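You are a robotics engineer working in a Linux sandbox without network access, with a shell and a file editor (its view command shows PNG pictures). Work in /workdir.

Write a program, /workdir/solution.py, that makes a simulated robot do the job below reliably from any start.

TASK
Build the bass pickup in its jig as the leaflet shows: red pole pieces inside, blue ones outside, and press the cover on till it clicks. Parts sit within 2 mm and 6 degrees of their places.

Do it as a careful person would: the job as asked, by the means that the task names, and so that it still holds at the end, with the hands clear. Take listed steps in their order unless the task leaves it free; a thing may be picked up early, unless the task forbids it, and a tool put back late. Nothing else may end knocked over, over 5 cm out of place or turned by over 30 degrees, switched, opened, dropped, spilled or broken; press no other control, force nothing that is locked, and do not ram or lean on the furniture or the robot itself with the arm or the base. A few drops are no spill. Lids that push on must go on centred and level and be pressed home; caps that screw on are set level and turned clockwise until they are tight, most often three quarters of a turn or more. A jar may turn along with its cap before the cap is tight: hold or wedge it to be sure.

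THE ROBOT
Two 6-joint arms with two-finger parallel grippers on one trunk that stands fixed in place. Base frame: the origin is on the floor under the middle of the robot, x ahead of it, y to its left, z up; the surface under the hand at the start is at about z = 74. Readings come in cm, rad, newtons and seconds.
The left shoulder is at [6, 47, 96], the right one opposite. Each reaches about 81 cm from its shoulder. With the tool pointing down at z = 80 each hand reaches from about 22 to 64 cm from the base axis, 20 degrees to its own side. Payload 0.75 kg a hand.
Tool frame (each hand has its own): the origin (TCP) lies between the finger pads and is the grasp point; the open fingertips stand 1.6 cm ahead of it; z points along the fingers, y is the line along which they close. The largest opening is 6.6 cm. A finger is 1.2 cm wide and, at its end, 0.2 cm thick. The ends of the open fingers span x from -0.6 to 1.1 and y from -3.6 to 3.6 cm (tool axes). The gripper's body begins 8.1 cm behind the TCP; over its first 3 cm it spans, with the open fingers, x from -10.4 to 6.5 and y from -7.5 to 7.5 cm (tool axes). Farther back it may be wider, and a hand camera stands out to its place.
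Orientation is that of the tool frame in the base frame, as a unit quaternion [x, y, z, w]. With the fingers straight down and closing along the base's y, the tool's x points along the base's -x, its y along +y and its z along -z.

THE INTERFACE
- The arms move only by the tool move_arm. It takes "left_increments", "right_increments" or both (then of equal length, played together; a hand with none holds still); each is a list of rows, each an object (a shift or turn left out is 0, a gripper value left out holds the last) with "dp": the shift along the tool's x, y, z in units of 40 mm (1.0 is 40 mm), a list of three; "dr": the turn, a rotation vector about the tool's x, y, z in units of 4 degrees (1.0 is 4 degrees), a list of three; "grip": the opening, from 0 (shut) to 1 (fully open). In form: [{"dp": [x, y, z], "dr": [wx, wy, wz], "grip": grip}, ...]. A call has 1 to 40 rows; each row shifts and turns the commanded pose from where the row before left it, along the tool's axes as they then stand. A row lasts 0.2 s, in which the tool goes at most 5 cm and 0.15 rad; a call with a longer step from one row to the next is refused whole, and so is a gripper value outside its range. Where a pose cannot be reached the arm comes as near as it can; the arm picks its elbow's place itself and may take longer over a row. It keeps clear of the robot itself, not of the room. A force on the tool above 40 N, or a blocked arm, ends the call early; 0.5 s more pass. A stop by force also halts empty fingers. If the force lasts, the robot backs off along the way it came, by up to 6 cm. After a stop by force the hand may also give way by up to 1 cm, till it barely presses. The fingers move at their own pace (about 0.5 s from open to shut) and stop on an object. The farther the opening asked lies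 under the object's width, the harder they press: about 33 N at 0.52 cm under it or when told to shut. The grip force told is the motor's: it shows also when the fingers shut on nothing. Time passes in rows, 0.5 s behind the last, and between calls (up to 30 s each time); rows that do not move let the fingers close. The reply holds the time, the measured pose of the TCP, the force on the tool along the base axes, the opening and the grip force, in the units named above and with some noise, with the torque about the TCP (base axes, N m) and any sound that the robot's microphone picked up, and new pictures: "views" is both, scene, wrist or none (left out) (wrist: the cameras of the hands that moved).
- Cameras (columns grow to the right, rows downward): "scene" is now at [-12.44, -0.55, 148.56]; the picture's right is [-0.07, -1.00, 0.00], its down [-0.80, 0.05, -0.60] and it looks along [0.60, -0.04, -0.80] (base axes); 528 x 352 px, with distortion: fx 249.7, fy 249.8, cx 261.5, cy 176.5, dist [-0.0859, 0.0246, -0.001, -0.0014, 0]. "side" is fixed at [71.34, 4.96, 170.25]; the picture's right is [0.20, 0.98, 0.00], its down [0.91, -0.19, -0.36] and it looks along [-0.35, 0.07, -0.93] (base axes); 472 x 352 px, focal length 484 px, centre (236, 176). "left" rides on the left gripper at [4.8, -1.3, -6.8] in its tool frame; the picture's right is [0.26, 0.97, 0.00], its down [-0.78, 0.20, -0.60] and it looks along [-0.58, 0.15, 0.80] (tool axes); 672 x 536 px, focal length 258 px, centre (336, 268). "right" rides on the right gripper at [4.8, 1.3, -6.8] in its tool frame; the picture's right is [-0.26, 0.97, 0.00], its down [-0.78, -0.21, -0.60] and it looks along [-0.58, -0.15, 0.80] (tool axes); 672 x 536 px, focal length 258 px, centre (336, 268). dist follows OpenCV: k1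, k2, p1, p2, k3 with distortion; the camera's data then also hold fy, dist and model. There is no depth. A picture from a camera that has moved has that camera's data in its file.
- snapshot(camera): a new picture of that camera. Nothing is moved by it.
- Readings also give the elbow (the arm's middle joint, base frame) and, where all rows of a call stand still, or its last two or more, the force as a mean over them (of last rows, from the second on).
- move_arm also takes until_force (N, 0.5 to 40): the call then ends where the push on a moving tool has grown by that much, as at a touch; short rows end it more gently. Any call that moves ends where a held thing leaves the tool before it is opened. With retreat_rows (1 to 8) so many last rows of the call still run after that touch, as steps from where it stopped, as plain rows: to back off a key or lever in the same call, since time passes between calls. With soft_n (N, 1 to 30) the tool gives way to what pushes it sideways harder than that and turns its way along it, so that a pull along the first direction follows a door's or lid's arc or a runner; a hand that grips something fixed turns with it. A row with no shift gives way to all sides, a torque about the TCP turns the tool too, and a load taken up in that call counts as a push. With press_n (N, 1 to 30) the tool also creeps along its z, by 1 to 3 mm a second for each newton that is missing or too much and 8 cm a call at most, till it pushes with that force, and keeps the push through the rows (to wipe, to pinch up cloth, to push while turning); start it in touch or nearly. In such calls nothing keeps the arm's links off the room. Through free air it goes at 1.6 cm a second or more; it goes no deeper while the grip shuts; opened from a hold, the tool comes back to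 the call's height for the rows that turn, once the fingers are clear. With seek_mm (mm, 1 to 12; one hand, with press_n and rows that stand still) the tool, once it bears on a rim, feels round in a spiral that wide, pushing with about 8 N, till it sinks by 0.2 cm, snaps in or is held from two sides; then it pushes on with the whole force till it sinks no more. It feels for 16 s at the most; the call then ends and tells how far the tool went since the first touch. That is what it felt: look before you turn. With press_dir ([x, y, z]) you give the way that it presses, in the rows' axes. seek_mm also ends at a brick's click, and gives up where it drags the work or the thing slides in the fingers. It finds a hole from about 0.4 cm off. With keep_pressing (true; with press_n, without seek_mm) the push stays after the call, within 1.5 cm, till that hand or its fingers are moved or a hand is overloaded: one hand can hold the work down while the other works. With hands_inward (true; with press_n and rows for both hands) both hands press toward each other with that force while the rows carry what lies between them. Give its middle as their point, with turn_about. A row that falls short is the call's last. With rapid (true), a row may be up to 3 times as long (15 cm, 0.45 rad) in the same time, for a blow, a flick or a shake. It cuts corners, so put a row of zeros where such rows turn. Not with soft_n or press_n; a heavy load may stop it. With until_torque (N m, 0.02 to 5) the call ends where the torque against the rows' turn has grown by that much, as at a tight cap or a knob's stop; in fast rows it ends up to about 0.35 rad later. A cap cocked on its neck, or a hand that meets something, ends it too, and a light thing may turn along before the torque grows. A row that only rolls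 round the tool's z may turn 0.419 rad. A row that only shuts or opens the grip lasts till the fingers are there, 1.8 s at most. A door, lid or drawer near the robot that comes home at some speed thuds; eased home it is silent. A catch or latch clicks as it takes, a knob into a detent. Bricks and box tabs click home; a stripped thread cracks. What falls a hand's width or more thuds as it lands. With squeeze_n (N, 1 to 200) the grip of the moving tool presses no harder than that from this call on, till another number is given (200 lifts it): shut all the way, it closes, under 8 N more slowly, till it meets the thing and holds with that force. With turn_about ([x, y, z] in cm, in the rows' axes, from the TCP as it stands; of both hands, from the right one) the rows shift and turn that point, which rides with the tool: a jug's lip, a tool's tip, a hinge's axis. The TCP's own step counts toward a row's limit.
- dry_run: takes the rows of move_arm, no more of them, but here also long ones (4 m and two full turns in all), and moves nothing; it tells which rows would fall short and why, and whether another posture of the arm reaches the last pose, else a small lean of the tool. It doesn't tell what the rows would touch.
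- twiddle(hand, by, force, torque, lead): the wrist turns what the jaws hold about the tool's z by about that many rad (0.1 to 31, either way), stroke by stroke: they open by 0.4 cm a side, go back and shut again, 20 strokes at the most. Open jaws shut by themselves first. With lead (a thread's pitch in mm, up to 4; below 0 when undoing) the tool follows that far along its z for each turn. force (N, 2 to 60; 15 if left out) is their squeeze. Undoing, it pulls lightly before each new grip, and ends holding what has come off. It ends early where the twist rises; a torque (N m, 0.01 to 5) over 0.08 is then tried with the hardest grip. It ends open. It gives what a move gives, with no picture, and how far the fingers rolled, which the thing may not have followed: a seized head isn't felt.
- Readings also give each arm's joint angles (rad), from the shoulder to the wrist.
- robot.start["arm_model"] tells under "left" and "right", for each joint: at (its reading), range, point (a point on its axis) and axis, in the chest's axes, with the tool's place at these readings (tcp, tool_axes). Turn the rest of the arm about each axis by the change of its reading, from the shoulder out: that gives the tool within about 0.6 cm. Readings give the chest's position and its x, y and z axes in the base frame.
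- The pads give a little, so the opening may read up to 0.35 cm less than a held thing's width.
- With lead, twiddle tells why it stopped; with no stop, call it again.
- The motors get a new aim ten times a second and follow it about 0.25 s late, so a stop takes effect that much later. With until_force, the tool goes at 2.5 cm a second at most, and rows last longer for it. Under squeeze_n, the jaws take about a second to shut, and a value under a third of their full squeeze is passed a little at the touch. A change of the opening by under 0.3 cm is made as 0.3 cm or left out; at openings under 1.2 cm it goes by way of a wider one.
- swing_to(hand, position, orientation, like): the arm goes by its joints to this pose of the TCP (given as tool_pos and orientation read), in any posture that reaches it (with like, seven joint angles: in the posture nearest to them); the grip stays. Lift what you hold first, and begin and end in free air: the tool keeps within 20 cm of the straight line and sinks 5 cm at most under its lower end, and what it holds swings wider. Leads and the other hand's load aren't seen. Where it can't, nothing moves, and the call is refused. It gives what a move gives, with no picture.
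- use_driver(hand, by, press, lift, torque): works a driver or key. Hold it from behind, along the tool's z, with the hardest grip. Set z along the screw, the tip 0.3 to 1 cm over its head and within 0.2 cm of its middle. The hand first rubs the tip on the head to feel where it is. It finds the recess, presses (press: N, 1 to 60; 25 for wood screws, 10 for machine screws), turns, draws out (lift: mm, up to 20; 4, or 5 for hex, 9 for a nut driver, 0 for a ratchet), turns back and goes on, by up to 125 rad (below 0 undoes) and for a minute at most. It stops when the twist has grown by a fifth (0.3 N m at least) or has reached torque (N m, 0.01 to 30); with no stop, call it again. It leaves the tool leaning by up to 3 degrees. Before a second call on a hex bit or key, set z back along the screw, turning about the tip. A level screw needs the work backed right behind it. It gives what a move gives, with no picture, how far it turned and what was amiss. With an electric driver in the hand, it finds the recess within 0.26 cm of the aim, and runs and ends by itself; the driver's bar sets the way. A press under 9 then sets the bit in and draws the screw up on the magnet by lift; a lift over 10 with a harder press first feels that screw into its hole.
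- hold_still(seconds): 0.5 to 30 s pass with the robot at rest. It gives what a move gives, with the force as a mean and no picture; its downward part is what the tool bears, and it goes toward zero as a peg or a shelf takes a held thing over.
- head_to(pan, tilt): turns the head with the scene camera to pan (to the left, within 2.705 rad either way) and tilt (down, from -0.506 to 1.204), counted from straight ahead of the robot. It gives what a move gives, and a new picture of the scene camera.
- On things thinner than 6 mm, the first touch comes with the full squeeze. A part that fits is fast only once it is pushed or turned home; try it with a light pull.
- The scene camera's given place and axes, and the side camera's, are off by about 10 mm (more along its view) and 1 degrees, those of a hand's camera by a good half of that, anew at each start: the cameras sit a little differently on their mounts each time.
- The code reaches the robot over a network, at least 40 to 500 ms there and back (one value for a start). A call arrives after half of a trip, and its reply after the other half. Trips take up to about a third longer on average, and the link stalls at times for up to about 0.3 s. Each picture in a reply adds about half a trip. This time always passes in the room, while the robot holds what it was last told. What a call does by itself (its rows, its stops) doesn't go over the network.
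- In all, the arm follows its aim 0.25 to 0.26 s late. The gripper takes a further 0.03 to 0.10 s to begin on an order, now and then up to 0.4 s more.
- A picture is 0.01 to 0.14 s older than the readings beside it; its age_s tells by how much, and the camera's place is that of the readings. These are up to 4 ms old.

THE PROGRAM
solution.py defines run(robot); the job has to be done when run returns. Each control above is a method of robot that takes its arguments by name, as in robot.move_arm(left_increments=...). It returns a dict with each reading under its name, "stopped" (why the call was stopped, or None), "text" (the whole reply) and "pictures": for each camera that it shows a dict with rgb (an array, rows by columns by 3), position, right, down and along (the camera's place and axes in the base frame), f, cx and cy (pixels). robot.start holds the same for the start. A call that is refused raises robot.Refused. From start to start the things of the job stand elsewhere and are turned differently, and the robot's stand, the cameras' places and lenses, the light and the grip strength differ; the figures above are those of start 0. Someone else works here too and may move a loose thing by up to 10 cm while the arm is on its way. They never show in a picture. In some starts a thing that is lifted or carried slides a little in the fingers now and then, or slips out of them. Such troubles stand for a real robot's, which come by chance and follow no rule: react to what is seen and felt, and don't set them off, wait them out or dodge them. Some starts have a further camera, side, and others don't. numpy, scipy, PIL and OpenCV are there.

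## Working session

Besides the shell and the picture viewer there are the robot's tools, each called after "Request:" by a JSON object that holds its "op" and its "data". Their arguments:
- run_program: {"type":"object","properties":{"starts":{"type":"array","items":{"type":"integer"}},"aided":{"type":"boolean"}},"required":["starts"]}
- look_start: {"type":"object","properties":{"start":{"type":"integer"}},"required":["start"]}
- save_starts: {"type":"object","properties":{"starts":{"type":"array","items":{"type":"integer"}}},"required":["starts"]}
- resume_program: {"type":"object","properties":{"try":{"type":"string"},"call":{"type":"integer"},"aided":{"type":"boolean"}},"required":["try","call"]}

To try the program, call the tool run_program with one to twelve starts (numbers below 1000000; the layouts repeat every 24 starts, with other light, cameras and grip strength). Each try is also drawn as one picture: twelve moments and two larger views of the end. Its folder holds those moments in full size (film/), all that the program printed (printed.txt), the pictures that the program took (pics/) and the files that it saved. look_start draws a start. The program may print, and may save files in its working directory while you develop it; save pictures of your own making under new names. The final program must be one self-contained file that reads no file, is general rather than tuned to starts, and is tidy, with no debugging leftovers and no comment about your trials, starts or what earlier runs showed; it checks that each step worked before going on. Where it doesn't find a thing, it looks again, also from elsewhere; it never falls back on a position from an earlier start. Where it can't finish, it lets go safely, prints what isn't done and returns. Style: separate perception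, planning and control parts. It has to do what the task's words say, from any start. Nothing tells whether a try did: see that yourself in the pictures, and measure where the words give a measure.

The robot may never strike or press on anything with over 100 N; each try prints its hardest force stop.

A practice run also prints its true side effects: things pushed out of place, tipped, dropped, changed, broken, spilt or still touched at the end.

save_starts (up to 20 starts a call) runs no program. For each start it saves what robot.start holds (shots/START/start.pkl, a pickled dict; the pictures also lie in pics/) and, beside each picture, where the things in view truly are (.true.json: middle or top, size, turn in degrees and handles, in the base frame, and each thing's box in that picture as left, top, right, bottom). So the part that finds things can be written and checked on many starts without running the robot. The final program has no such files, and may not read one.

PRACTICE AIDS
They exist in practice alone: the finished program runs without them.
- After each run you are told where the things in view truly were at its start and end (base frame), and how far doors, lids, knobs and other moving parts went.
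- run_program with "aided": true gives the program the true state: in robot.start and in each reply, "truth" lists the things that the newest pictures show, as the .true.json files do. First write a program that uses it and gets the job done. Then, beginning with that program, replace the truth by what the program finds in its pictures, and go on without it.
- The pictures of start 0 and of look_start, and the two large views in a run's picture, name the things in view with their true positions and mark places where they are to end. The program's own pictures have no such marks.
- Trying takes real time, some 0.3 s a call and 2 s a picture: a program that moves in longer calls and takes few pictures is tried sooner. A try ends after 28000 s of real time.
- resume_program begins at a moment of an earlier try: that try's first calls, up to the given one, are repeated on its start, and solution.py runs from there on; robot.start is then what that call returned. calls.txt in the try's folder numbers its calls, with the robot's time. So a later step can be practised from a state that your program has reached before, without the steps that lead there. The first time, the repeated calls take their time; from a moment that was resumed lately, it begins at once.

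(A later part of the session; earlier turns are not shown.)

Request:
{"op": "run_program", "data": {"starts": [1,22], "aided": true}}

```text
start 1: the program ran to its end; ended at 225 s after 106 calls; force stops 0; side effects: none; picture: runs/011_start1/film.png
truly, at the start (base frame, cm): cream coil middle [57.0, -5.4, 74.6], turned -166.0 degrees; black coil middle [42.7, 5.3, 74.6], turned -32.0 degrees; tall red pole piece middle [46.0, 26.8, 75.0], turned 119.0 degrees; tall red pole piece middle [59.0, 13.8, 75.0], turned 132.0 degrees; tall red pole piece middle [62.4, 14.9, 75.0], turned 92.0 degrees; tall red pole piece middle [42.4, 15.2, 75.0], turned 145.0 degrees; short blue pole piece middle [29.3, 10.3, 74.9], turned -142.0 degrees; short blue pole piece middle [42.6, 42.7, 74.9], turned -43.0 degrees; short blue pole piece middle [36.0, 16.2, 74.9], turned -151.0 degrees; short blue pole piece middle [59.6, 27.6, 74.9], turned -18.0 degrees; pickup cover middle [52.4, -18.7, 74.9], turned -110.0 degrees; pickup baseplate middle [52.0, 10.0, 76.0], turned -90.0 degrees
truly, at the end (base frame, cm): cream coil middle [57.0, -5.4, 74.6], turned -166.0 degrees; black coil middle [42.7, 5.3, 74.6], turned -32.0 degrees; tall red pole piece middle [46.0, 26.8, 75.0], turned 119.0 degrees; tall red pole piece middle [59.0, 13.8, 75.0], turned 132.0 degrees; tall red pole piece middle [62.4, 14.9, 75.0], turned 92.0 degrees; tall red pole piece middle [42.4, 15.2, 75.0], turned 145.0 degrees; short blue pole piece middle [29.3, 10.3, 74.9], turned -142.0 degrees; short blue pole piece middle [42.6, 42.7, 74.9], turned -43.0 degrees; short blue pole piece middle [36.0, 16.2, 74.9], turned -151.0 degrees; short blue pole piece middle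 [59.6, 27.6, 74.9], turned -18.0 degrees; pickup cover middle [52.4, -18.7, 74.9], turned -110.0 degrees; pickup baseplate middle [52.0, 10.0, 76.0], turned -90.0 degrees; pickup leaflet middle [78.3, 3.8, 87.3], turned -97.0 degrees
1.4/-0.6 0.6/-0.9 1.9/3.2 2.3/3.4 0.8/-1.0 0.8/-1.9 1.2/-2.0 0.9/-0.1 0.1/1.5 2.5/3.9 0.9/0.6 0.2/0.1 rot [-0.2 -0.3  0.4]
2.5/-6.3 2.0/-4.8 1.7/-2.7 1.8/0.4 0.8/0.9 0.9/0.9 0.4/-0.5 0.4/0.3 0.5/1.6 0.9/2.6 1.4/3.6 0.2/1.9 rot [ 0.2  0.2 -0.3]
1.8/-0.2 1.4/-0.2 0.4/-2.2 2.0/-5.6 1.7/-2.6 2.2/3.8 2.4/3.4 1.8/-3.8 1.4/-2.2 0.7/1.4 1.5/5.3 1.2/1.1 rot [ 0.3 -0.2  0.4]
5.6/-17.2 2.3/-4.5 0.9/1.2 1.3/1.9 0.6/-1.4 0.5/-1.2 0.4/-0.9 0.2/1.8 0.5/3.8 2.8/6.0 0.4/0.8 0.8/2.0 rot [ 0.2  0.1 -0.6]
5.0/-8.1 4.8/-4.6 0.9/-0.4 1.0/0.5 0.9/0.9 1.0/1.2 0.7/1.3 1.1/2.9 1.7/4.4 1.2/4.2 1.3/-0.6 2.1/-1.1 rot [-0.   0.1  0.6]
0.6/-1.6 0.2/-0.7 0.4/-1.0 0.5/-0.8 0.6/-0.8 0.6/-0.7 0.7/-0.7 1.0/0.7 0.1/0.6 0.5/1.8 0.9/2.2 0.9/1.9 rot [-0.1 -0.5  0. ]
3.8/-9.2 2.7/-5.8 0.8/0.5 1.0/0.8 1.0/0.9 1.1/-1.8 1.3/-1.7 0.6/1.0 0.9/3.3 3.1/6.4 0.6/-0.7 0.6/0.7 rot [ 0.3  0.5 -0.5]
2.5/2.2 1.1/-4.0 0.9/-5.2 1.2/-2.7 0.7/-0.3 0.8/0.2 0.8/0.9 1.2/3.0 1.0/1.9 1.7/-2.2 1.7/-0.6 1.6/6.7 rot [ 0.3 -0.1  0.4]
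[[ -2.2  14.  -13.5  11.4  12.4  -7.2]
 [ -7.  -11.3 -22.    9.2   9.   -9.1]]

start 22: the program ran to its end; ended at 244 s after 106 calls; force stops 0; side effects: none; picture: runs/011_start22/film.png
truly, at the start (base frame, cm): cream coil middle [51.1, -22.1, 74.6], turned -60.0 degrees; black coil middle [32.4, 4.8, 74.6], turned -100.0 degrees; tall red pole piece middle [46.4, 14.7, 75.0], turned 19.0 degrees; tall red pole piece middle [63.1, 22.0, 75.0], turned 15.0 degrees; tall red pole piece middle [28.7, 13.8, 75.0], turned 6.0 degrees; tall red pole piece middle [40.0, -5.3, 75.0], turned 37.0 degrees; short blue pole piece middle [55.6, -14.9, 74.9], turned 122.0 degrees; short blue pole piece middle [57.9, 18.4, 74.9], turned 98.0 degrees; short blue pole piece middle [49.8, -11.4, 74.9], turned 138.0 degrees; short blue pole piece middle [39.1, 0.5, 74.9], turned -20.0 degrees; pickup cover middle [62.9, -19.6, 74.9], turned 85.0 degrees; pickup baseplate middle [52.0, 0.0, 76.0], turned -90.0 degrees
truly, at the end (base frame, cm): cream coil middle [51.1, -22.1, 74.6], turned -60.0 degrees; black coil middle [32.4, 4.8, 74.6], turned -100.0 degrees; tall red pole piece middle [46.4, 14.7, 75.0], turned 19.0 degrees; tall red pole piece middle [63.1, 22.0, 75.0], turned 15.0 degrees; tall red pole piece middle [28.7, 13.8, 75.0], turned 6.0 degrees; tall red pole piece middle [40.0, -5.3, 75.0], turned 37.0 degrees; short blue pole piece middle [55.6, -14.9, 74.9], turned 122.0 degrees; short blue pole piece middle [57.9, 18.4, 74.9], turned 98.0 degrees; short blue pole piece middle [49.8, -11.4, 74.9], turned 138.0 degrees; short blue pole piece middle [39.1, 0.5, 74.9], turned -20.0 degrees; pickup cover middle [62.9, -19.6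, 74.9], turned 85.0 degrees; pickup baseplate middle [52.0, 0.0, 76.0], turned -90.0 degrees; pickup leaflet middle [79.1, -10.0, 87.3], turned -87.0 degrees
0.7/0.5 0.3/0.4 1.1/0.7 1.2/-0.2 0.9/-0.4 0.2/-0.7 0.0/-0.6 0.1/0.8 0.2/-0.2 0.1/0.1 0.5/-0.3 0.9/0.7 rot [-0.5  0.1  0.3]
1.4/-3.5 0.5/-3.3 0.5/-3.0 1.4/-3.1 0.4/0.3 0.5/0.8 0.7/1.1 1.6/2.5 1.3/1.3 0.4/0.7 0.4/2.0 1.0/3.4 rot [-0.1 -0.3 -0.2]
0.5/2.9 1.2/2.6 0.4/-2.0 0.7/-2.1 0.6/-1.9 0.9/-1.7 0.8/-1.5 0.9/2.3 1.5/4.8 2.1/2.7 0.4/-1.5 0.5/-0.3 rot [ 0.  -0.2  0.7]
5.1/-19.0 2.0/-3.8 1.0/2.6 1.4/3.6 2.3/4.2 2.1/-5.2 2.1/-3.5 0.8/4.1 2.0/4.4 0.4/0.4 0.4/2.1 0.8/3.0 rot [ 0.5  0.5 -0.5]
6.0/-7.6 4.7/-4.9 0.6/-0.4 0.6/0.3 1.1/0.8 1.1/0.9 1.3/1.1 0.9/1.6 0.3/2.7 1.1/4.3 1.1/3.0 0.5/-0.2 rot [-0.2 -0.5  0.4]
2.2/-2.6 0.4/-1.0 0.5/-0.7 0.7/-1.0 0.8/-0.5 1.0/-0.2 1.0/-0.1 0.4/1.1 0.7/0.7 1.1/1.8 0.8/0.9 0.8/-0.4 rot [ 0.2 -0.2  0.4]
3.9/-10.3 1.2/-2.8 0.7/-0.2 0.8/0.0 0.9/0.1 0.6/-0.4 0.2/-0.7 0.2/-0.1 0.6/-0.4 1.0/1.1 0.9/2.6 0.6/3.2 rot [ 0.3  0.6 -0.4]
2.9/2.9 1.8/-8.4 1.4/0.2 1.8/-3.2 1.8/-2.4 0.4/-0.2 0.6/0.9 0.8/3.0 1.2/1.3 0.8/1.3 0.3/0.0 0.4/1.4 rot [0.4 0.2 0.5]
[[ -1.1  23.1 -30.6   8.6  20.3 -15.1]
 [ -6.3  -4.5 -40.3   5.4  15.8 -17.2]]
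```

```bash
cd /workdir && ls && wc -l src/*.py && cat build.sh
```

```text
an.py
build.sh
cal3.pkl
dev0.py
dev1.py
devload.py
exp1.py
exp2.py
kin0.py
mont.py
pics
plot.py
pnp3.pkl
runs
shots
sight3.pkl
solution.py
src
start0
tab.py
vis0.py
  137 src/a_geometry.py
  223 src/b_models.py
  182 src/c_fitting.py
  191 src/d_finding.py
   86 src/e_calibration.py
  199 src/g_planning.py
  150 src/h_control.py
 1168 total
#!/bin/bash
# usage: build.sh [extra dev file]
cd /workdir; cat src/[a-z]_*.py $1 > solution.py; python3 -c "import ast;ast.parse(open('solution.py').read())"
```

```bash
cd /workdir && cat src/a_geometry.py src/b_models.py
```

```text
import functools
import itertools
from dataclasses import dataclass, field

import cv2
import numpy as np
from scipy.spatial import ConvexHull
from scipy.spatial.transform import Rotation

# ======================================================================================
# Geometry (cm, rad; poses are 4 x 4 matrices)
# ======================================================================================

UP = np.array([0.0, 0.0, 1.0])
DEG = np.pi / 180
inv, norm = np.linalg.inv, np.linalg.norm


def pose(rotation=None, position=(0, 0, 0)):
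    T = np.eye(4)
    if rotation is not None:
        T[:3, :3] = rotation
    T[:3, 3] = position
    return T


def shift(x=0.0, y=0.0, z=0.0):
    return pose(None, (x, y, z))


def rot_y(angle):
    c, s = np.cos(angle), np.sin(angle)
    return np.array([[c, 0, s], [0, 1, 0], [-s, 0, c]])


def rot_z(angle):
    c, s = np.cos(angle), np.sin(angle)
    return np.array([[c, -s, 0], [s, c, 0], [0, 0, 1]])


def twist(x):
    """The pose with shift x[:3] and rotation vector x[3:]."""
    return pose(cv2.Rodrigues(np.array(x[3:6], float))[0], x[:3])


def untwist(T):
    R = T[:3, :3]
    axis = np.array([R[2, 1] - R[1, 2], R[0, 2] - R[2, 0], R[1, 0] - R[0, 1]]) / 2
    sine, cosine = norm(axis), (np.trace(R) - 1) / 2
    if cosine < -0.9:
        return np.r_[T[:3, 3], Rotation.from_matrix(R).as_rotvec()]
    return np.r_[T[:3, 3], axis * (np.arctan2(sine, cosine) / sine if sine > 1e-12 else 1.0)]


def apply(T, points):
    return np.asarray(points) @ T[:3, :3].T + T[:3, 3]


def unit(v):
    return v / np.maximum(norm(v, axis=-1, keepdims=True), 1e-9)


def wrap(angle):
    return (angle + np.pi) % (2 * np.pi) - np.pi


def yaw_of(T):
    return np.arctan2(T[1, 0], T[0, 0])


def tilt_of(T):
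    return np.arccos(np.clip(T[2, 2], -1, 1))


def hand_axes(heading, lean):
    """Fingers down, closing axis level, tips swung by lean toward heading.

    With a positive lean the hand camera is underneath, with a negative one on top.
    """
    return rot_z(heading) @ rot_y(np.pi - lean)


def jacobian(function, x, step=1e-5):
    base = function(x)
    return base, np.array([(function(x + step * e) - base) / step for e in np.eye(len(x))]).T


class Chain:
    """Closed-form kinematics of one arm: waist, shoulder, elbow, roll, pitch, roll."""

    def __init__(self, start, side):
        model = start["arm_model"][side]
        chest = pose(Rotation.from_matrix(np.transpose(start["chest axes"])).as_matrix(),
                     start["chest position"])
        points, tcp = apply(chest, model["point"]), apply(chest, model["tcp"])
        self.shoulder, elbow, wrist = points[1], points[3], points[5]
        self.upper, self.fore = norm(elbow - self.shoulder), norm(wrist - elbow)
        self.hand = norm(tcp - wrist)
        self.crank = np.arccos((elbow - self.shoulder)[2] / self.upper) - model["at"][1]
        ranges = np.array(model["range"])[[0, 1, 3, 4, 5, 6]]
        self.low, self.high = ranges[:, 0] + 0.08, ranges[:, 1] - 0.08
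        axes = Rotation.from_matrix(np.transpose(model["tool_axes"])).as_matrix()
        self.at_start = chest @ pose(axes, model["tcp"])

    def joints_at(self, q):
        """Elbow, wrist centre and tool pose."""
        out = np.array([np.cos(q[0]), np.sin(q[0]), 0.0])
        a, b = q[1] + self.crank, q[1] + q[2]
        elbow = self.shoulder + self.upper * (np.sin(a) * out + np.cos(a) * UP)
        wrist = elbow + self.fore * (np.sin(b) * out + np.cos(b) * UP)
        R = rot_z(q[0]) @ rot_y(b) @ rot_z(q[3]) @ rot_y(q[4]) @ rot_z(q[5])
        return elbow, wrist, pose(R, wrist + self.hand * R[:, 2])

    def forward(self, q):
        return self.joints_at(q)[2]

    def span(self, T):
        """Distance from the shoulder to the wrist centre."""
        return norm(T[:3, 3] - self.hand * T[:3, 2] - self.shoulder)

    def inverse(self, T):
        """Elbow-up joint angles; beyond reach, those of the stretched arm."""
        d = T[:3, 3] - self.hand * T[:3, 2] - self.shoulder
        cosine = (d @ d - self.upper ** 2 - self.fore ** 2) / (2 * self.upper * self.fore)
        bend = np.arccos(np.clip(cosine, -1, 1))
        a = np.arctan2(norm(d[:2]), d[2]) - np.arctan2(self.fore * np.sin(bend),
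                                                       self.upper + self.fore * np.cos(bend))
        waist = np.arctan2(d[1], d[0])
        W = (rot_z(waist) @ rot_y(a + bend)).T @ T[:3, :3]
        return np.array([waist, a - self.crank, bend + self.crank, np.arctan2(W[1, 2], W[0, 2]),
                         np.arccos(np.clip(W[2, 2], -1, 1)), np.arctan2(W[2, 1], -W[2, 0])])

    def gravity_levers(self, q):
        """Relative gravity load on the shoulder and the elbow."""
        fore = np.sin(q[1] + q[2])
        return 0.6 * np.sin(q[1] + self.crank) + 0.4 * fore, fore


# ======================================================================================
# What the things look like
# ======================================================================================

TABLE_Z = 74.0
WORK_AREA = np.array([[18.0, -48.0], [76.0, 58.0]])
PLATE_TOP = 1.7                     # above the table
HOLE_X = (-2.85, -0.95, 0.95, 2.85)
ROW_Y = 1.14                        # each coil's distance from the middle of the plate
PIN_X, PIN_HEIGHT = 1.9, 0.9

# Weights that turn a colour into one signed channel; ANY takes every change of colour.
ANY, BRIGHT, YELLOW = (0, 0, 0), (0.33, 0.34, 0.33), (0.5, 0.5, -1)
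RED, BLUE = (0.6, -1.1, 0.5), (-0.7, -0.3, 1)


class Solid:
    """A convex body."""

    def __init__(self, corners, planes=None):
        self.corners = np.asarray(corners, float)
        if planes is None:
            planes = np.unique(ConvexHull(self.corners).equations.round(6), axis=0)
        self.planes = planes

    @classmethod
    def box(cls, x, y, z):
        return cls(list(itertools.product(x, y, z)))

    def outline(self, step):
        """Points along the edges."""
        touching = (abs(self.corners @ self.planes[:, :3].T + self.planes[:, 3]) < 1e-3) * 1
        return np.vstack([np.linspace(a, b, int(norm(b - a) / step) + 2) for a, b in
                          self.corners[np.argwhere(np.triu(touching @ touching.T, 1) > 1)]])

    def moved(self, T):
        normals = self.planes[:, :3] @ T[:3, :3].T
        return Solid(apply(T, self.corners),
                     np.c_[normals, self.planes[:, 3] - normals @ T[:3, 3]])

    def distance(self, points):
        """Signed distance, a little short near corners."""
        return (points @ self.planes[:, :3].T + self.planes[:, 3]).max(axis=-1)

    def hides(self, eye, points, margin):
        """Which lines of sight pass through the body, grown by margin."""
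        start = self.planes[:, :3] @ eye + self.planes[:, 3] - margin
        slope = (points - eye) @ self.planes[:, :3].T
        t = -start / np.where(abs(slope) < 1e-9, 1e-9, slope)
        enter = np.where(slope < 0, t, 0).max(axis=1)
        leave = np.where(slope >= 0, t, 1).min(axis=1)
        return enter < leave


@dataclass
class Edges:
    """Points on visible edges, the edges' directions, the way out of the face, a colour."""
    points: np.ndarray
    tangents: np.ndarray
    outward: np.ndarray
    colour: np.ndarray
    group: np.ndarray

    @classmethod
    def of(cls, points, tangents, outward, colour=ANY, group=0):
        rows = [np.broadcast_to(np.asarray(a, float), np.shape(points))
                for a in (points, tangents, outward, colour)]
        return cls(*rows, np.full(len(points), group))

    @classmethod
    def level(cls, curve, z, colour=ANY, group=0):
        points, normals = curve
        return cls.of(points + z * UP, np.cross(UP, normals), normals, colour, group)

    @classmethod
    def line(cls, a, b, outward, colour=ANY, group=0, step=0.1):
        a, b = np.asarray(a, float), np.asarray(b, float)
        count = max(1, round(norm(b - a) / step))
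        points = a + (b - a) * (np.arange(count)[:, None] + 0.5) / count
        return cls.of(points, unit(b - a), outward, colour, group)

    def __add__(self, other):
        return Edges(*(np.concatenate([a, b])
                       for a, b in zip(vars(self).values(), vars(other).values())))

    def __getitem__(self, keep):
        return Edges(*(a[keep] for a in vars(self).values()))

    def moved(self, T):
        R = T[:3, :3].T
        return Edges(apply(T, self.points), self.tangents @ R, self.outward @ R, self.colour,
                     self.group)

    def facing(self, eye):
        return np.sum((eye - self.points) * self.outward, axis=1) > 0


def circle(radius, count, x=0.0, y=0.0):
    angles = (np.arange(count) + 0.5) * 2 * np.pi / count
    normals = np.c_[np.cos(angles), np.sin(angles), np.zeros(count)]
    return normals * radius + (x, y, 0), normals


def rounded_box(length, width, radius, count):
    """Evenly spaced points, with normals, round a rectangle with rounded corners."""
    a, b = length / 2 - radius, width / 2 - radius
    arc = np.pi / 2 * radius
    s = (np.arange(count // 4) + 0.5) / (count // 4) * (b + arc + a)
    angle = np.clip((s - b) / radius, 0, np.pi / 2)
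    normals = np.c_[np.cos(angle), np.sin(angle), 0 * s]
    points = np.c_[a - np.maximum(s - b - arc, 0), np.minimum(s, b), 0 * s] + radius * normals
    mirrors = [(sx, sy, 1) for sx in (1, -1) for sy in (1, -1)]
    return np.vstack([points * m for m in mirrors]), np.vstack([normals * m for m in mirrors])


OUTLINE, HOLES, FOOT = 0, 1, 2      # groups of edges


class Slab:
    """A flat part with holes. Its origin is the middle of its foot, x is its long axis."""

    def __init__(self, length, width, height, corner, holes=(), colour=ANY, foot=True):
        self.length, self.width, self.height, self.foot = length, width, height, foot
        self.rim = rounded_box(length, width, corner, 160)
        self.top = Edges.level(self.rim, height, colour, OUTLINE)
        for x, y, radius in holes:
            ring = circle(radius, 20 if radius > 0.3 else 8, x, y)
            self.top += Edges.level(ring, height, ANY, HOLES)
        rim = self.rim[0][np.r_[True, np.any(np.diff(self.rim[1], axis=0) != 0, axis=1)]]
        self.solid = Solid(np.vstack([rim, rim + height * UP]))

    def edges(self, eye):
        if not self.foot:
            return self.top
        foot = Edges.level(self.rim, 0.0, ANY, FOOT)[::2]
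        return self.top + foot[np.sum(unit(eye - foot.points) * foot.outward, axis=1) > 0.2]


class Rod:
    """A pole piece: a steel cylinder, painted from a band upward. Its origin is its foot."""

    def __init__(self, height, band, colour, radius=0.46):
        self.height, self.band, self.colour, self.radius = height, band, colour, radius
        self.length = self.width = 2 * radius
        self.ring = circle(radius, 36)
        rim = self.ring[0][::3]
        self.solid = Solid(np.vstack([rim, rim + height * UP]))
        self.paint = Solid(np.vstack([rim + band * UP, rim + height * UP]))
        self.middle = (band + height) / 2 * UP

    def edges(self, eye):
        top = Edges.level(self.ring, self.height, self.colour, OUTLINE)
        band = Edges.level(self.ring, self.band, self.colour, OUTLINE)
        foot = Edges.level(self.ring, 0.0, ANY, FOOT)
        near = top.facing(eye)
        top.outward = unit(top.outward + UP)
        band.outward = unit(band.outward - UP)
        edges = top[~near if eye[2] > self.height else near] + band[near] + foot[near]
        reach = norm(eye[:2])
        if reach > 1.5 * self.radius:
            for side in (1, -1):
                normal = rot_z(np.arctan2(eye[1], eye[0])
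                               + side * np.arccos(self.radius / reach))[:, 0]
                low, mid, high = (normal * self.radius + z * UP
                                  for z in (0.05, self.band, self.height - 0.05))
                edges += Edges.line(mid, high, normal, self.colour, OUTLINE, 0.08)
                edges += Edges.line(low, mid, normal, ANY, FOOT, 0.12)
        return edges


class Tent:
    """The leaflet. Its origin is the middle of its printed face's foot, y points behind it."""

    def __init__(self, length, depth, height):
        self.length, self.height = length, height
        a, ridge = np.array([length / 2, 0, 0]), np.array([0, depth / 2, height])
        self.solid = Solid([end + p for end in (a, -a) for p in (0, ridge, (0, depth, 0))])
        self.foot = Edges.line(-a, a, -unit(ridge), BRIGHT, FOOT, 1.0)
        self.sides = (Edges.line(a, a + ridge, unit(a), BRIGHT, OUTLINE, 1.0)
                      + Edges.line(-a, ridge - a, -unit(a), BRIGHT, OUTLINE, 1.0))

    def edges(self, eye):
        return self.foot + self.sides


LEAFLET = Tent(42.0, 19.3, 26.5)
RACK = Slab(15.4, 8.0, 0.9, 0.1)
JIG = [Solid.box((-7.1, 7.1), (-4.4, 4.4), (-PLATE_TOP, -0.35)),      # round the plate's top
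       Solid.box((-5.8, 5.8), (-3.7, 3.7), (-PLATE_TOP, 0.05))]
PLATE = Slab(9.6, 5.4, 0.0001, 0.4, colour=YELLOW, foot=False)
COIL = Slab(8.4, 2.17, 1.27, 1.084,
            [(x, 0, 0.475) for x in HOLE_X] + [(x, 0, 0.16) for x in (-PIN_X, PIN_X)])
COVER = Slab(8.91, 4.94, 1.72, 0.52, [(x, y, 0.535) for x in HOLE_X for y in (-ROW_Y, ROW_Y)])
SHAPES = {"black coil": COIL, "cream coil": COIL, "cover": COVER,
          "red pole": Rod(2.08, 1.16, RED), "blue pole": Rod(1.86, 0.95, BLUE)}

# The hand, in tool axes. A finger is given by sections (z, least x, greatest x, thickness).
FULL_OPENING = 6.6
TIP, TIP_HALF_WIDTH = np.array([0.35, 0.0, 1.65]), 0.53      # the middle of the fingers' ends
FINGER_SECTIONS = ((1.65, -0.18, 0.88, 0.2), (-1.8, -1.9, 1.5, 1.9), (-3.2, -2.8, 2.75, 2.45),
                   (-6.9, -2.4, 2.4, 2.45))


def finger_piece(lower, upper, side):
    return Solid([(x, side * t, z) for z, x0, x1, thickness in (lower, upper)
                  for x in (x0, x1) for t in (0, thickness)])


FINGER_PIECES = [(side, finger_piece(lower, upper, side)) for side in (1, -1)
                 for lower, upper in zip(FINGER_SECTIONS, FINGER_SECTIONS[1:])]
HAND_BODY = [Solid.box((-2.4, 3.2), (-7.6, 7.6), (-9.4, -6.8)),
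             Solid.box((-3.8, 2.4), (-3.2, 3.2), (-23.0, -9.0)),
             Solid([(x, y, z) for x, z in ((5.9, -6.6), (6.7, -7.9), (5.1, -9.1), (4.4, -7.2))
                    for y in (-2.5, 2.5)]),
             Solid([(x, y, z) for x, z in ((-10.3, -8.7), (-11.4, -11), (-7.4, -13.2), (-3.8, -11))
                    for y in (-2.6, 2.6)])]


@functools.lru_cache(64)
def finger_solids(opening):
    return [piece.moved(shift(y=side * opening / 2)) for side, piece in FINGER_PIECES]
```

```bash
cd /workdir && cat src/c_fitting.py src/e_calibration.py
```

```text
# ======================================================================================
# Perception: fitting models to pictures
# ======================================================================================


def on_table(points, margin=0.0):
    """Which points lie over the part of the table where the work is."""
    flat = np.asarray(points)[..., :2]
    return np.all((flat > WORK_AREA[0] - margin) & (flat < WORK_AREA[1] + margin), axis=-1)


def camera_pose(picture):
    axes = np.transpose([picture["right"], picture["down"], picture["along"]])
    return pose(Rotation.from_matrix(axes).as_matrix(), picture["position"])


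class Camera:
    """A hand camera at pose T, with the bodies that stand before its lens."""

    def __init__(self, picture, T, screens=()):
        self.T, self.screens, self.f = T, list(screens), picture["f"]
        self.centre = np.array([picture["cx"], picture["cy"]]) - 0.5
        self.size = np.array(picture["rgb"].shape[1::-1])

    @property
    def eye(self):
        return self.T[:3, 3]

    def project(self, points):
        local = (np.asarray(points) - self.eye) @ self.T[:3, :3]
        return local[..., :2] / np.maximum(local[..., 2:], 1e-3) * self.f + self.centre

    def rays(self, pixels):
        flat = (np.asarray(pixels, float) - self.centre) / self.f
        return np.concatenate([flat, np.ones_like(flat[..., :1])], -1) @ self.T[:3, :3].T

    def at_height(self, pixels, z):
        rays = self.rays(pixels)
        return self.eye + rays * (z - self.eye[2]) / np.minimum(rays[..., 2:], -1e-3)

    def sees(self, points, screens=(), margin=0.08):
        pixels = self.project(points)
        seen = np.all((pixels > 3) & (pixels < self.size - 4), axis=1)
        for solid in itertools.chain(self.screens, screens):
            seen &= ~solid.hides(self.eye, points, margin)
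        return seen

    def silhouette(self, solids, grow=0):
        """Pixels covered by the solids."""
        mask = np.zeros(self.size[::-1], np.uint8)
        for solid in solids:
            corners = solid.corners
            depth = (corners - self.eye) @ self.T[:3, 2] - 0.3
            cuts = [corners[i] + (corners[j] - corners[i]) * depth[i] / (depth[i] - depth[j])
                    for i in np.flatnonzero(depth > 0) for j in np.flatnonzero(depth <= 0)]
            points = np.array(list(corners[depth > 0]) + cuts)
            if len(points) >= 3:
                hull = cv2.convexHull(np.clip(self.project(points), -2e4, 2e4).astype(np.int32))
                cv2.fillConvexPoly(mask, hull, 1)
        return cv2.dilate(mask, np.ones((2 * grow + 1,) * 2, np.uint8)) > 0


class View(Camera):
    """A picture, with its colours scaled so that the table is a neutral grey of 120."""

    def __init__(self, picture, T, screens=()):
        super().__init__(picture, T, screens)
        self.open = ~self.silhouette(self.screens, 3)
        pixels = np.argwhere(self.open)[::23, ::-1]
        table = pixels[on_table(self.at_height(pixels, TABLE_Z), -8.0)]
        columns, rows = (table if len(table) > 300 else pixels).T
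        rgb = picture["rgb"].astype(np.float32)
        self.rgb = rgb * (120 / np.median(rgb[rows, columns], axis=0).clip(20))
        fine = (self.rgb - cv2.GaussianBlur(self.rgb, (0, 0), 1.5)).mean(axis=2)
        self.grain = max(0.7, 1.5 * float(np.median(abs(fine[rows, columns]))))
        self.hsv = cv2.cvtColor(cv2.GaussianBlur(self.rgb, (0, 0), 0.8), cv2.COLOR_RGB2HSV)


def sample(image, pixels):
    flat = pixels.reshape(-1, 2).astype(np.float32)
    grid = np.zeros((len(flat) // 1000 + 1, 1000, 2), np.float32)
    grid.reshape(-1, 2)[:len(flat)] = flat
    values = cv2.remap(image, grid, None, cv2.INTER_CUBIC, borderMode=cv2.BORDER_REPLICATE)
    return values.reshape((-1,) + image.shape[2:])[:len(flat)].reshape(
        pixels.shape[:-1] + image.shape[2:])


def in_picture(view, edges):
    """The edges' pixels and their outward normals there."""
    pixels = view.project(edges.points)
    along = unit(view.project(edges.points + 0.01 * edges.tangents) - pixels)
    normals = along[:, ::-1] * (1, -1)
    out = view.project(edges.points + 0.01 * edges.outward) - pixels
    return pixels, normals * np.where(np.sum(normals * out, axis=1) < 0, -1, 1)[:, None]


def contrast(inner, outer, colour):
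    """The step from inner to outer, in each edge's own channel."""
    step = inner - outer
    return np.where(colour.any(axis=-1), np.sum(step * colour, axis=-1), norm(step, axis=-1) / 1.7)


def search_edges(view, edges, reach):
    """Looks across each edge for the nearest clear step: pixels, normals and trust."""
    pixels, normals = in_picture(view, edges)
    offsets = np.arange(-reach - 1.25, reach + 1.3, 0.25)
    lines = pixels[:, None] + offsets[:, None] * normals[:, None]
    along = (normals[:, ::-1] * (1, -1))[:, None]
    profile = sum(sample(view.rgb, lines + k * along) for k in (-0.9, 0, 0.9)) / 3
    steps = contrast(profile[:, :-8], profile[:, 8:], edges.colour[:, None])
    before, here, after = steps[:, :-2], steps[:, 1:-1], steps[:, 2:]
    offsets = offsets[5:-5]
    clear = np.maximum(here - 2.0 * view.grain, 0) * (here >= before) * (here > after)
    best = np.argmax(np.sqrt(clear) * np.exp(-(offsets / reach) ** 2), axis=1)
    a, b, c, clear = (v[np.arange(len(best)), best] for v in (before, here, after, clear))
    found = offsets[best] + 0.125 * np.clip((a - c) / np.minimum(a - 2 * b + c, -1e-6), -1, 1)
    return pixels + found[:, None] * normals, normals, clear / (clear + 2.5 * view.grain)


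@dataclass
class Fit:
    T: np.ndarray
    x: np.ndarray = None
    information: np.ndarray = None      # what the pictures tell about x
    matched: np.ndarray = field(default_factory=lambda: np.zeros(3))    # by group of edges
    shown: np.ndarray = field(default_factory=lambda: np.zeros(3))

    def support(self, *groups):
        """The share of the visible edges that were found where the model has them."""
        groups = list(groups or (OUTLINE, HOLES, FOOT))
        return self.matched[groups].sum() / max(self.shown[groups].sum(), 12)


def fit_model(views, shape, place, spread, reaches=(6, 4, 3, 2, 2), screens=(), x=None):
    """Finds the x for which the shape, posed at place(x), lies on the pictures' edges.

    spread is how far each element of x is expected to be from zero.
    """
    spread = np.asarray(spread, float)
    x = np.zeros(len(spread)) if x is None else np.array(x, float)
    for reach in reaches:
        T, found = place(x), []
        for view in views:
            edges = shape.edges(apply(inv(T), view.eye))
            edges = edges[view.sees(apply(T, edges.points), screens)]
            if len(edges.points):
                found.append((view, edges, *search_edges(view, edges.moved(T), reach)))
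        if not found:
            return Fit(T, x, np.zeros((len(x), len(x))))

        def misses(x):
            T = place(x)
            return np.concatenate([np.sum((view.project(apply(T, edges.points)) - pixels) * normals,
                                          axis=1) for view, edges, pixels, normals, _ in found])

        trust = np.concatenate([item[4] for item in found])
        miss, J = jacobian(misses, x)
        step = np.zeros(len(x))
        for scale in np.array([0.6, 0.3, 0.2, 0.2]) * reach:
            weight = trust / (1 + ((miss + J @ step) / scale) ** 2) ** 2 / 0.5 ** 2
            information = J.T @ (J * weight[:, None])
            step = -np.linalg.solve(information + np.diag(spread ** -2),
                                    J.T @ (weight * miss) + x / spread ** 2)
        x = x + step
    groups = np.concatenate([item[1].group for item in found])
    matched = np.minimum(1.5 * trust, 1) * np.exp(-(misses(x) / 1.0) ** 4)
    return Fit(place(x), x, information, np.bincount(groups, matched, 3),
               np.bincount(groups, None, 3).astype(float))


def turned_about(T, point, x):
    """T, turned by x[3:] about a point and shifted by x[:3], all in the outer frame."""
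    return pose(None, point) @ twist(x) @ pose(None, -np.asarray(point)) @ T


def fit_free(views, shape, T, shifts, turns, **options):
    """Fits all six freedoms, along and about the base axes, with these spreads."""
    middle = apply(T, shape.height * UP)
    return fit_model(views, shape, lambda x: turned_about(T, middle, x), np.r_[shifts, turns],
                     **options)


# ======================================================================================
# Perception: where the hands truly are
# ======================================================================================


class ArmModel:
    """Turns an arm's readings into the true poses of its tool and its camera.

    x holds six joint offsets, the error of the camera's mount, and the sag of two joints.
    """
    SPREAD = np.r_[[2 * DEG] * 6, [0.5] * 3, [0.6 * DEG] * 3, [0.3 * DEG] * 2]

    def __init__(self, start, side):
        self.chain = Chain(start, side)
        self.lens = start["pictures"][side]
        self.given_mount = inv(self.chain.at_start) @ camera_pose(self.lens)
        self.x = np.zeros(len(self.SPREAD))

    @property
    def mount(self):
        return self.given_mount @ twist(self.x[6:12])

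    def offsets(self, q):
        return self.x[:6] + np.r_[0, self.x[12:] * self.chain.gravity_levers(q), 0, 0, 0]

    def tool(self, q):
        return self.chain.forward(q + self.offsets(q))

    def joints_for(self, T):
        """The readings at which the tool is truly at T."""
        q = self.chain.inverse(T)
        return q - self.offsets(q - self.x[:6])

    def camera(self, tool, opening):
        return Camera(self.lens, tool @ self.mount, [s.moved(tool) for s in finger_solids(opening)])

    def view(self, picture, opening):
        q = self.chain.inverse(camera_pose(picture) @ inv(self.given_mount))
        tool = self.tool(q)
        view = View(picture, tool @ self.mount, self.camera(tool, opening).screens)
        view.q, view.tool = q, tool
        return view


class Calibration:
    """Finds the errors of both arms and the jig's pose from pictures of the baseplate."""

    def __init__(self):
        self.sightings, self.jig = [], None

    def add(self, model, view, fit):
        floor = np.diag([0.025] * 3 + [0.003] * 3) ** 2
        covariance = 3 * inv(fit.information + 1e-3 * np.eye(6)) + floor
        self.sightings.append((model, view.q, inv(view.T) @ fit.T,
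                               np.linalg.cholesky(inv(covariance)).T))
        if self.jig is None:
            self.jig = pose(rot_z(yaw_of(fit.T)), (*fit.T[:2, 3], TABLE_Z + PLATE_TOP))
        self.solve()

    def misses(self, jig):
        return np.array([weight @ untwist(inv(model.tool(q) @ model.mount @ local) @ jig)
                         for model, q, local, weight in self.sightings])

    def agreeing(self, model):
        """How many of an arm's pictures the calibration explains."""
        return sum(sighting[0] is model and norm(miss) < 6
                   for sighting, miss in zip(self.sightings, self.misses(self.jig)))

    def solve(self):
        models = list(dict.fromkeys(sighting[0] for sighting in self.sightings))
        spread = np.r_[np.tile(ArmModel.SPREAD, len(models)), 5, 5, 0.3]

        def jig_at(z):
            x = z * spread
            for model, part in zip(models, np.split(x[:-3], len(models))):
                model.x = part
            return self.jig @ pose(rot_z(x[-1]), (x[-3], x[-2], 0))

        z = np.r_[np.concatenate([model.x for model in models]), 0, 0, 0] / spread
        for scale in (np.inf, 30, 10, 5, 4):
            miss, J = jacobian(lambda z: self.misses(jig_at(z)).ravel(), z)
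            weight = np.repeat(1 / (1 + (norm(miss.reshape(-1, 6), axis=1) / scale) ** 2), 6)
            z = z - np.linalg.solve(J.T @ (J * weight[:, None]) + np.eye(len(z)),
                                    J.T @ (weight * miss) + z)
        self.jig = jig_at(z)
```

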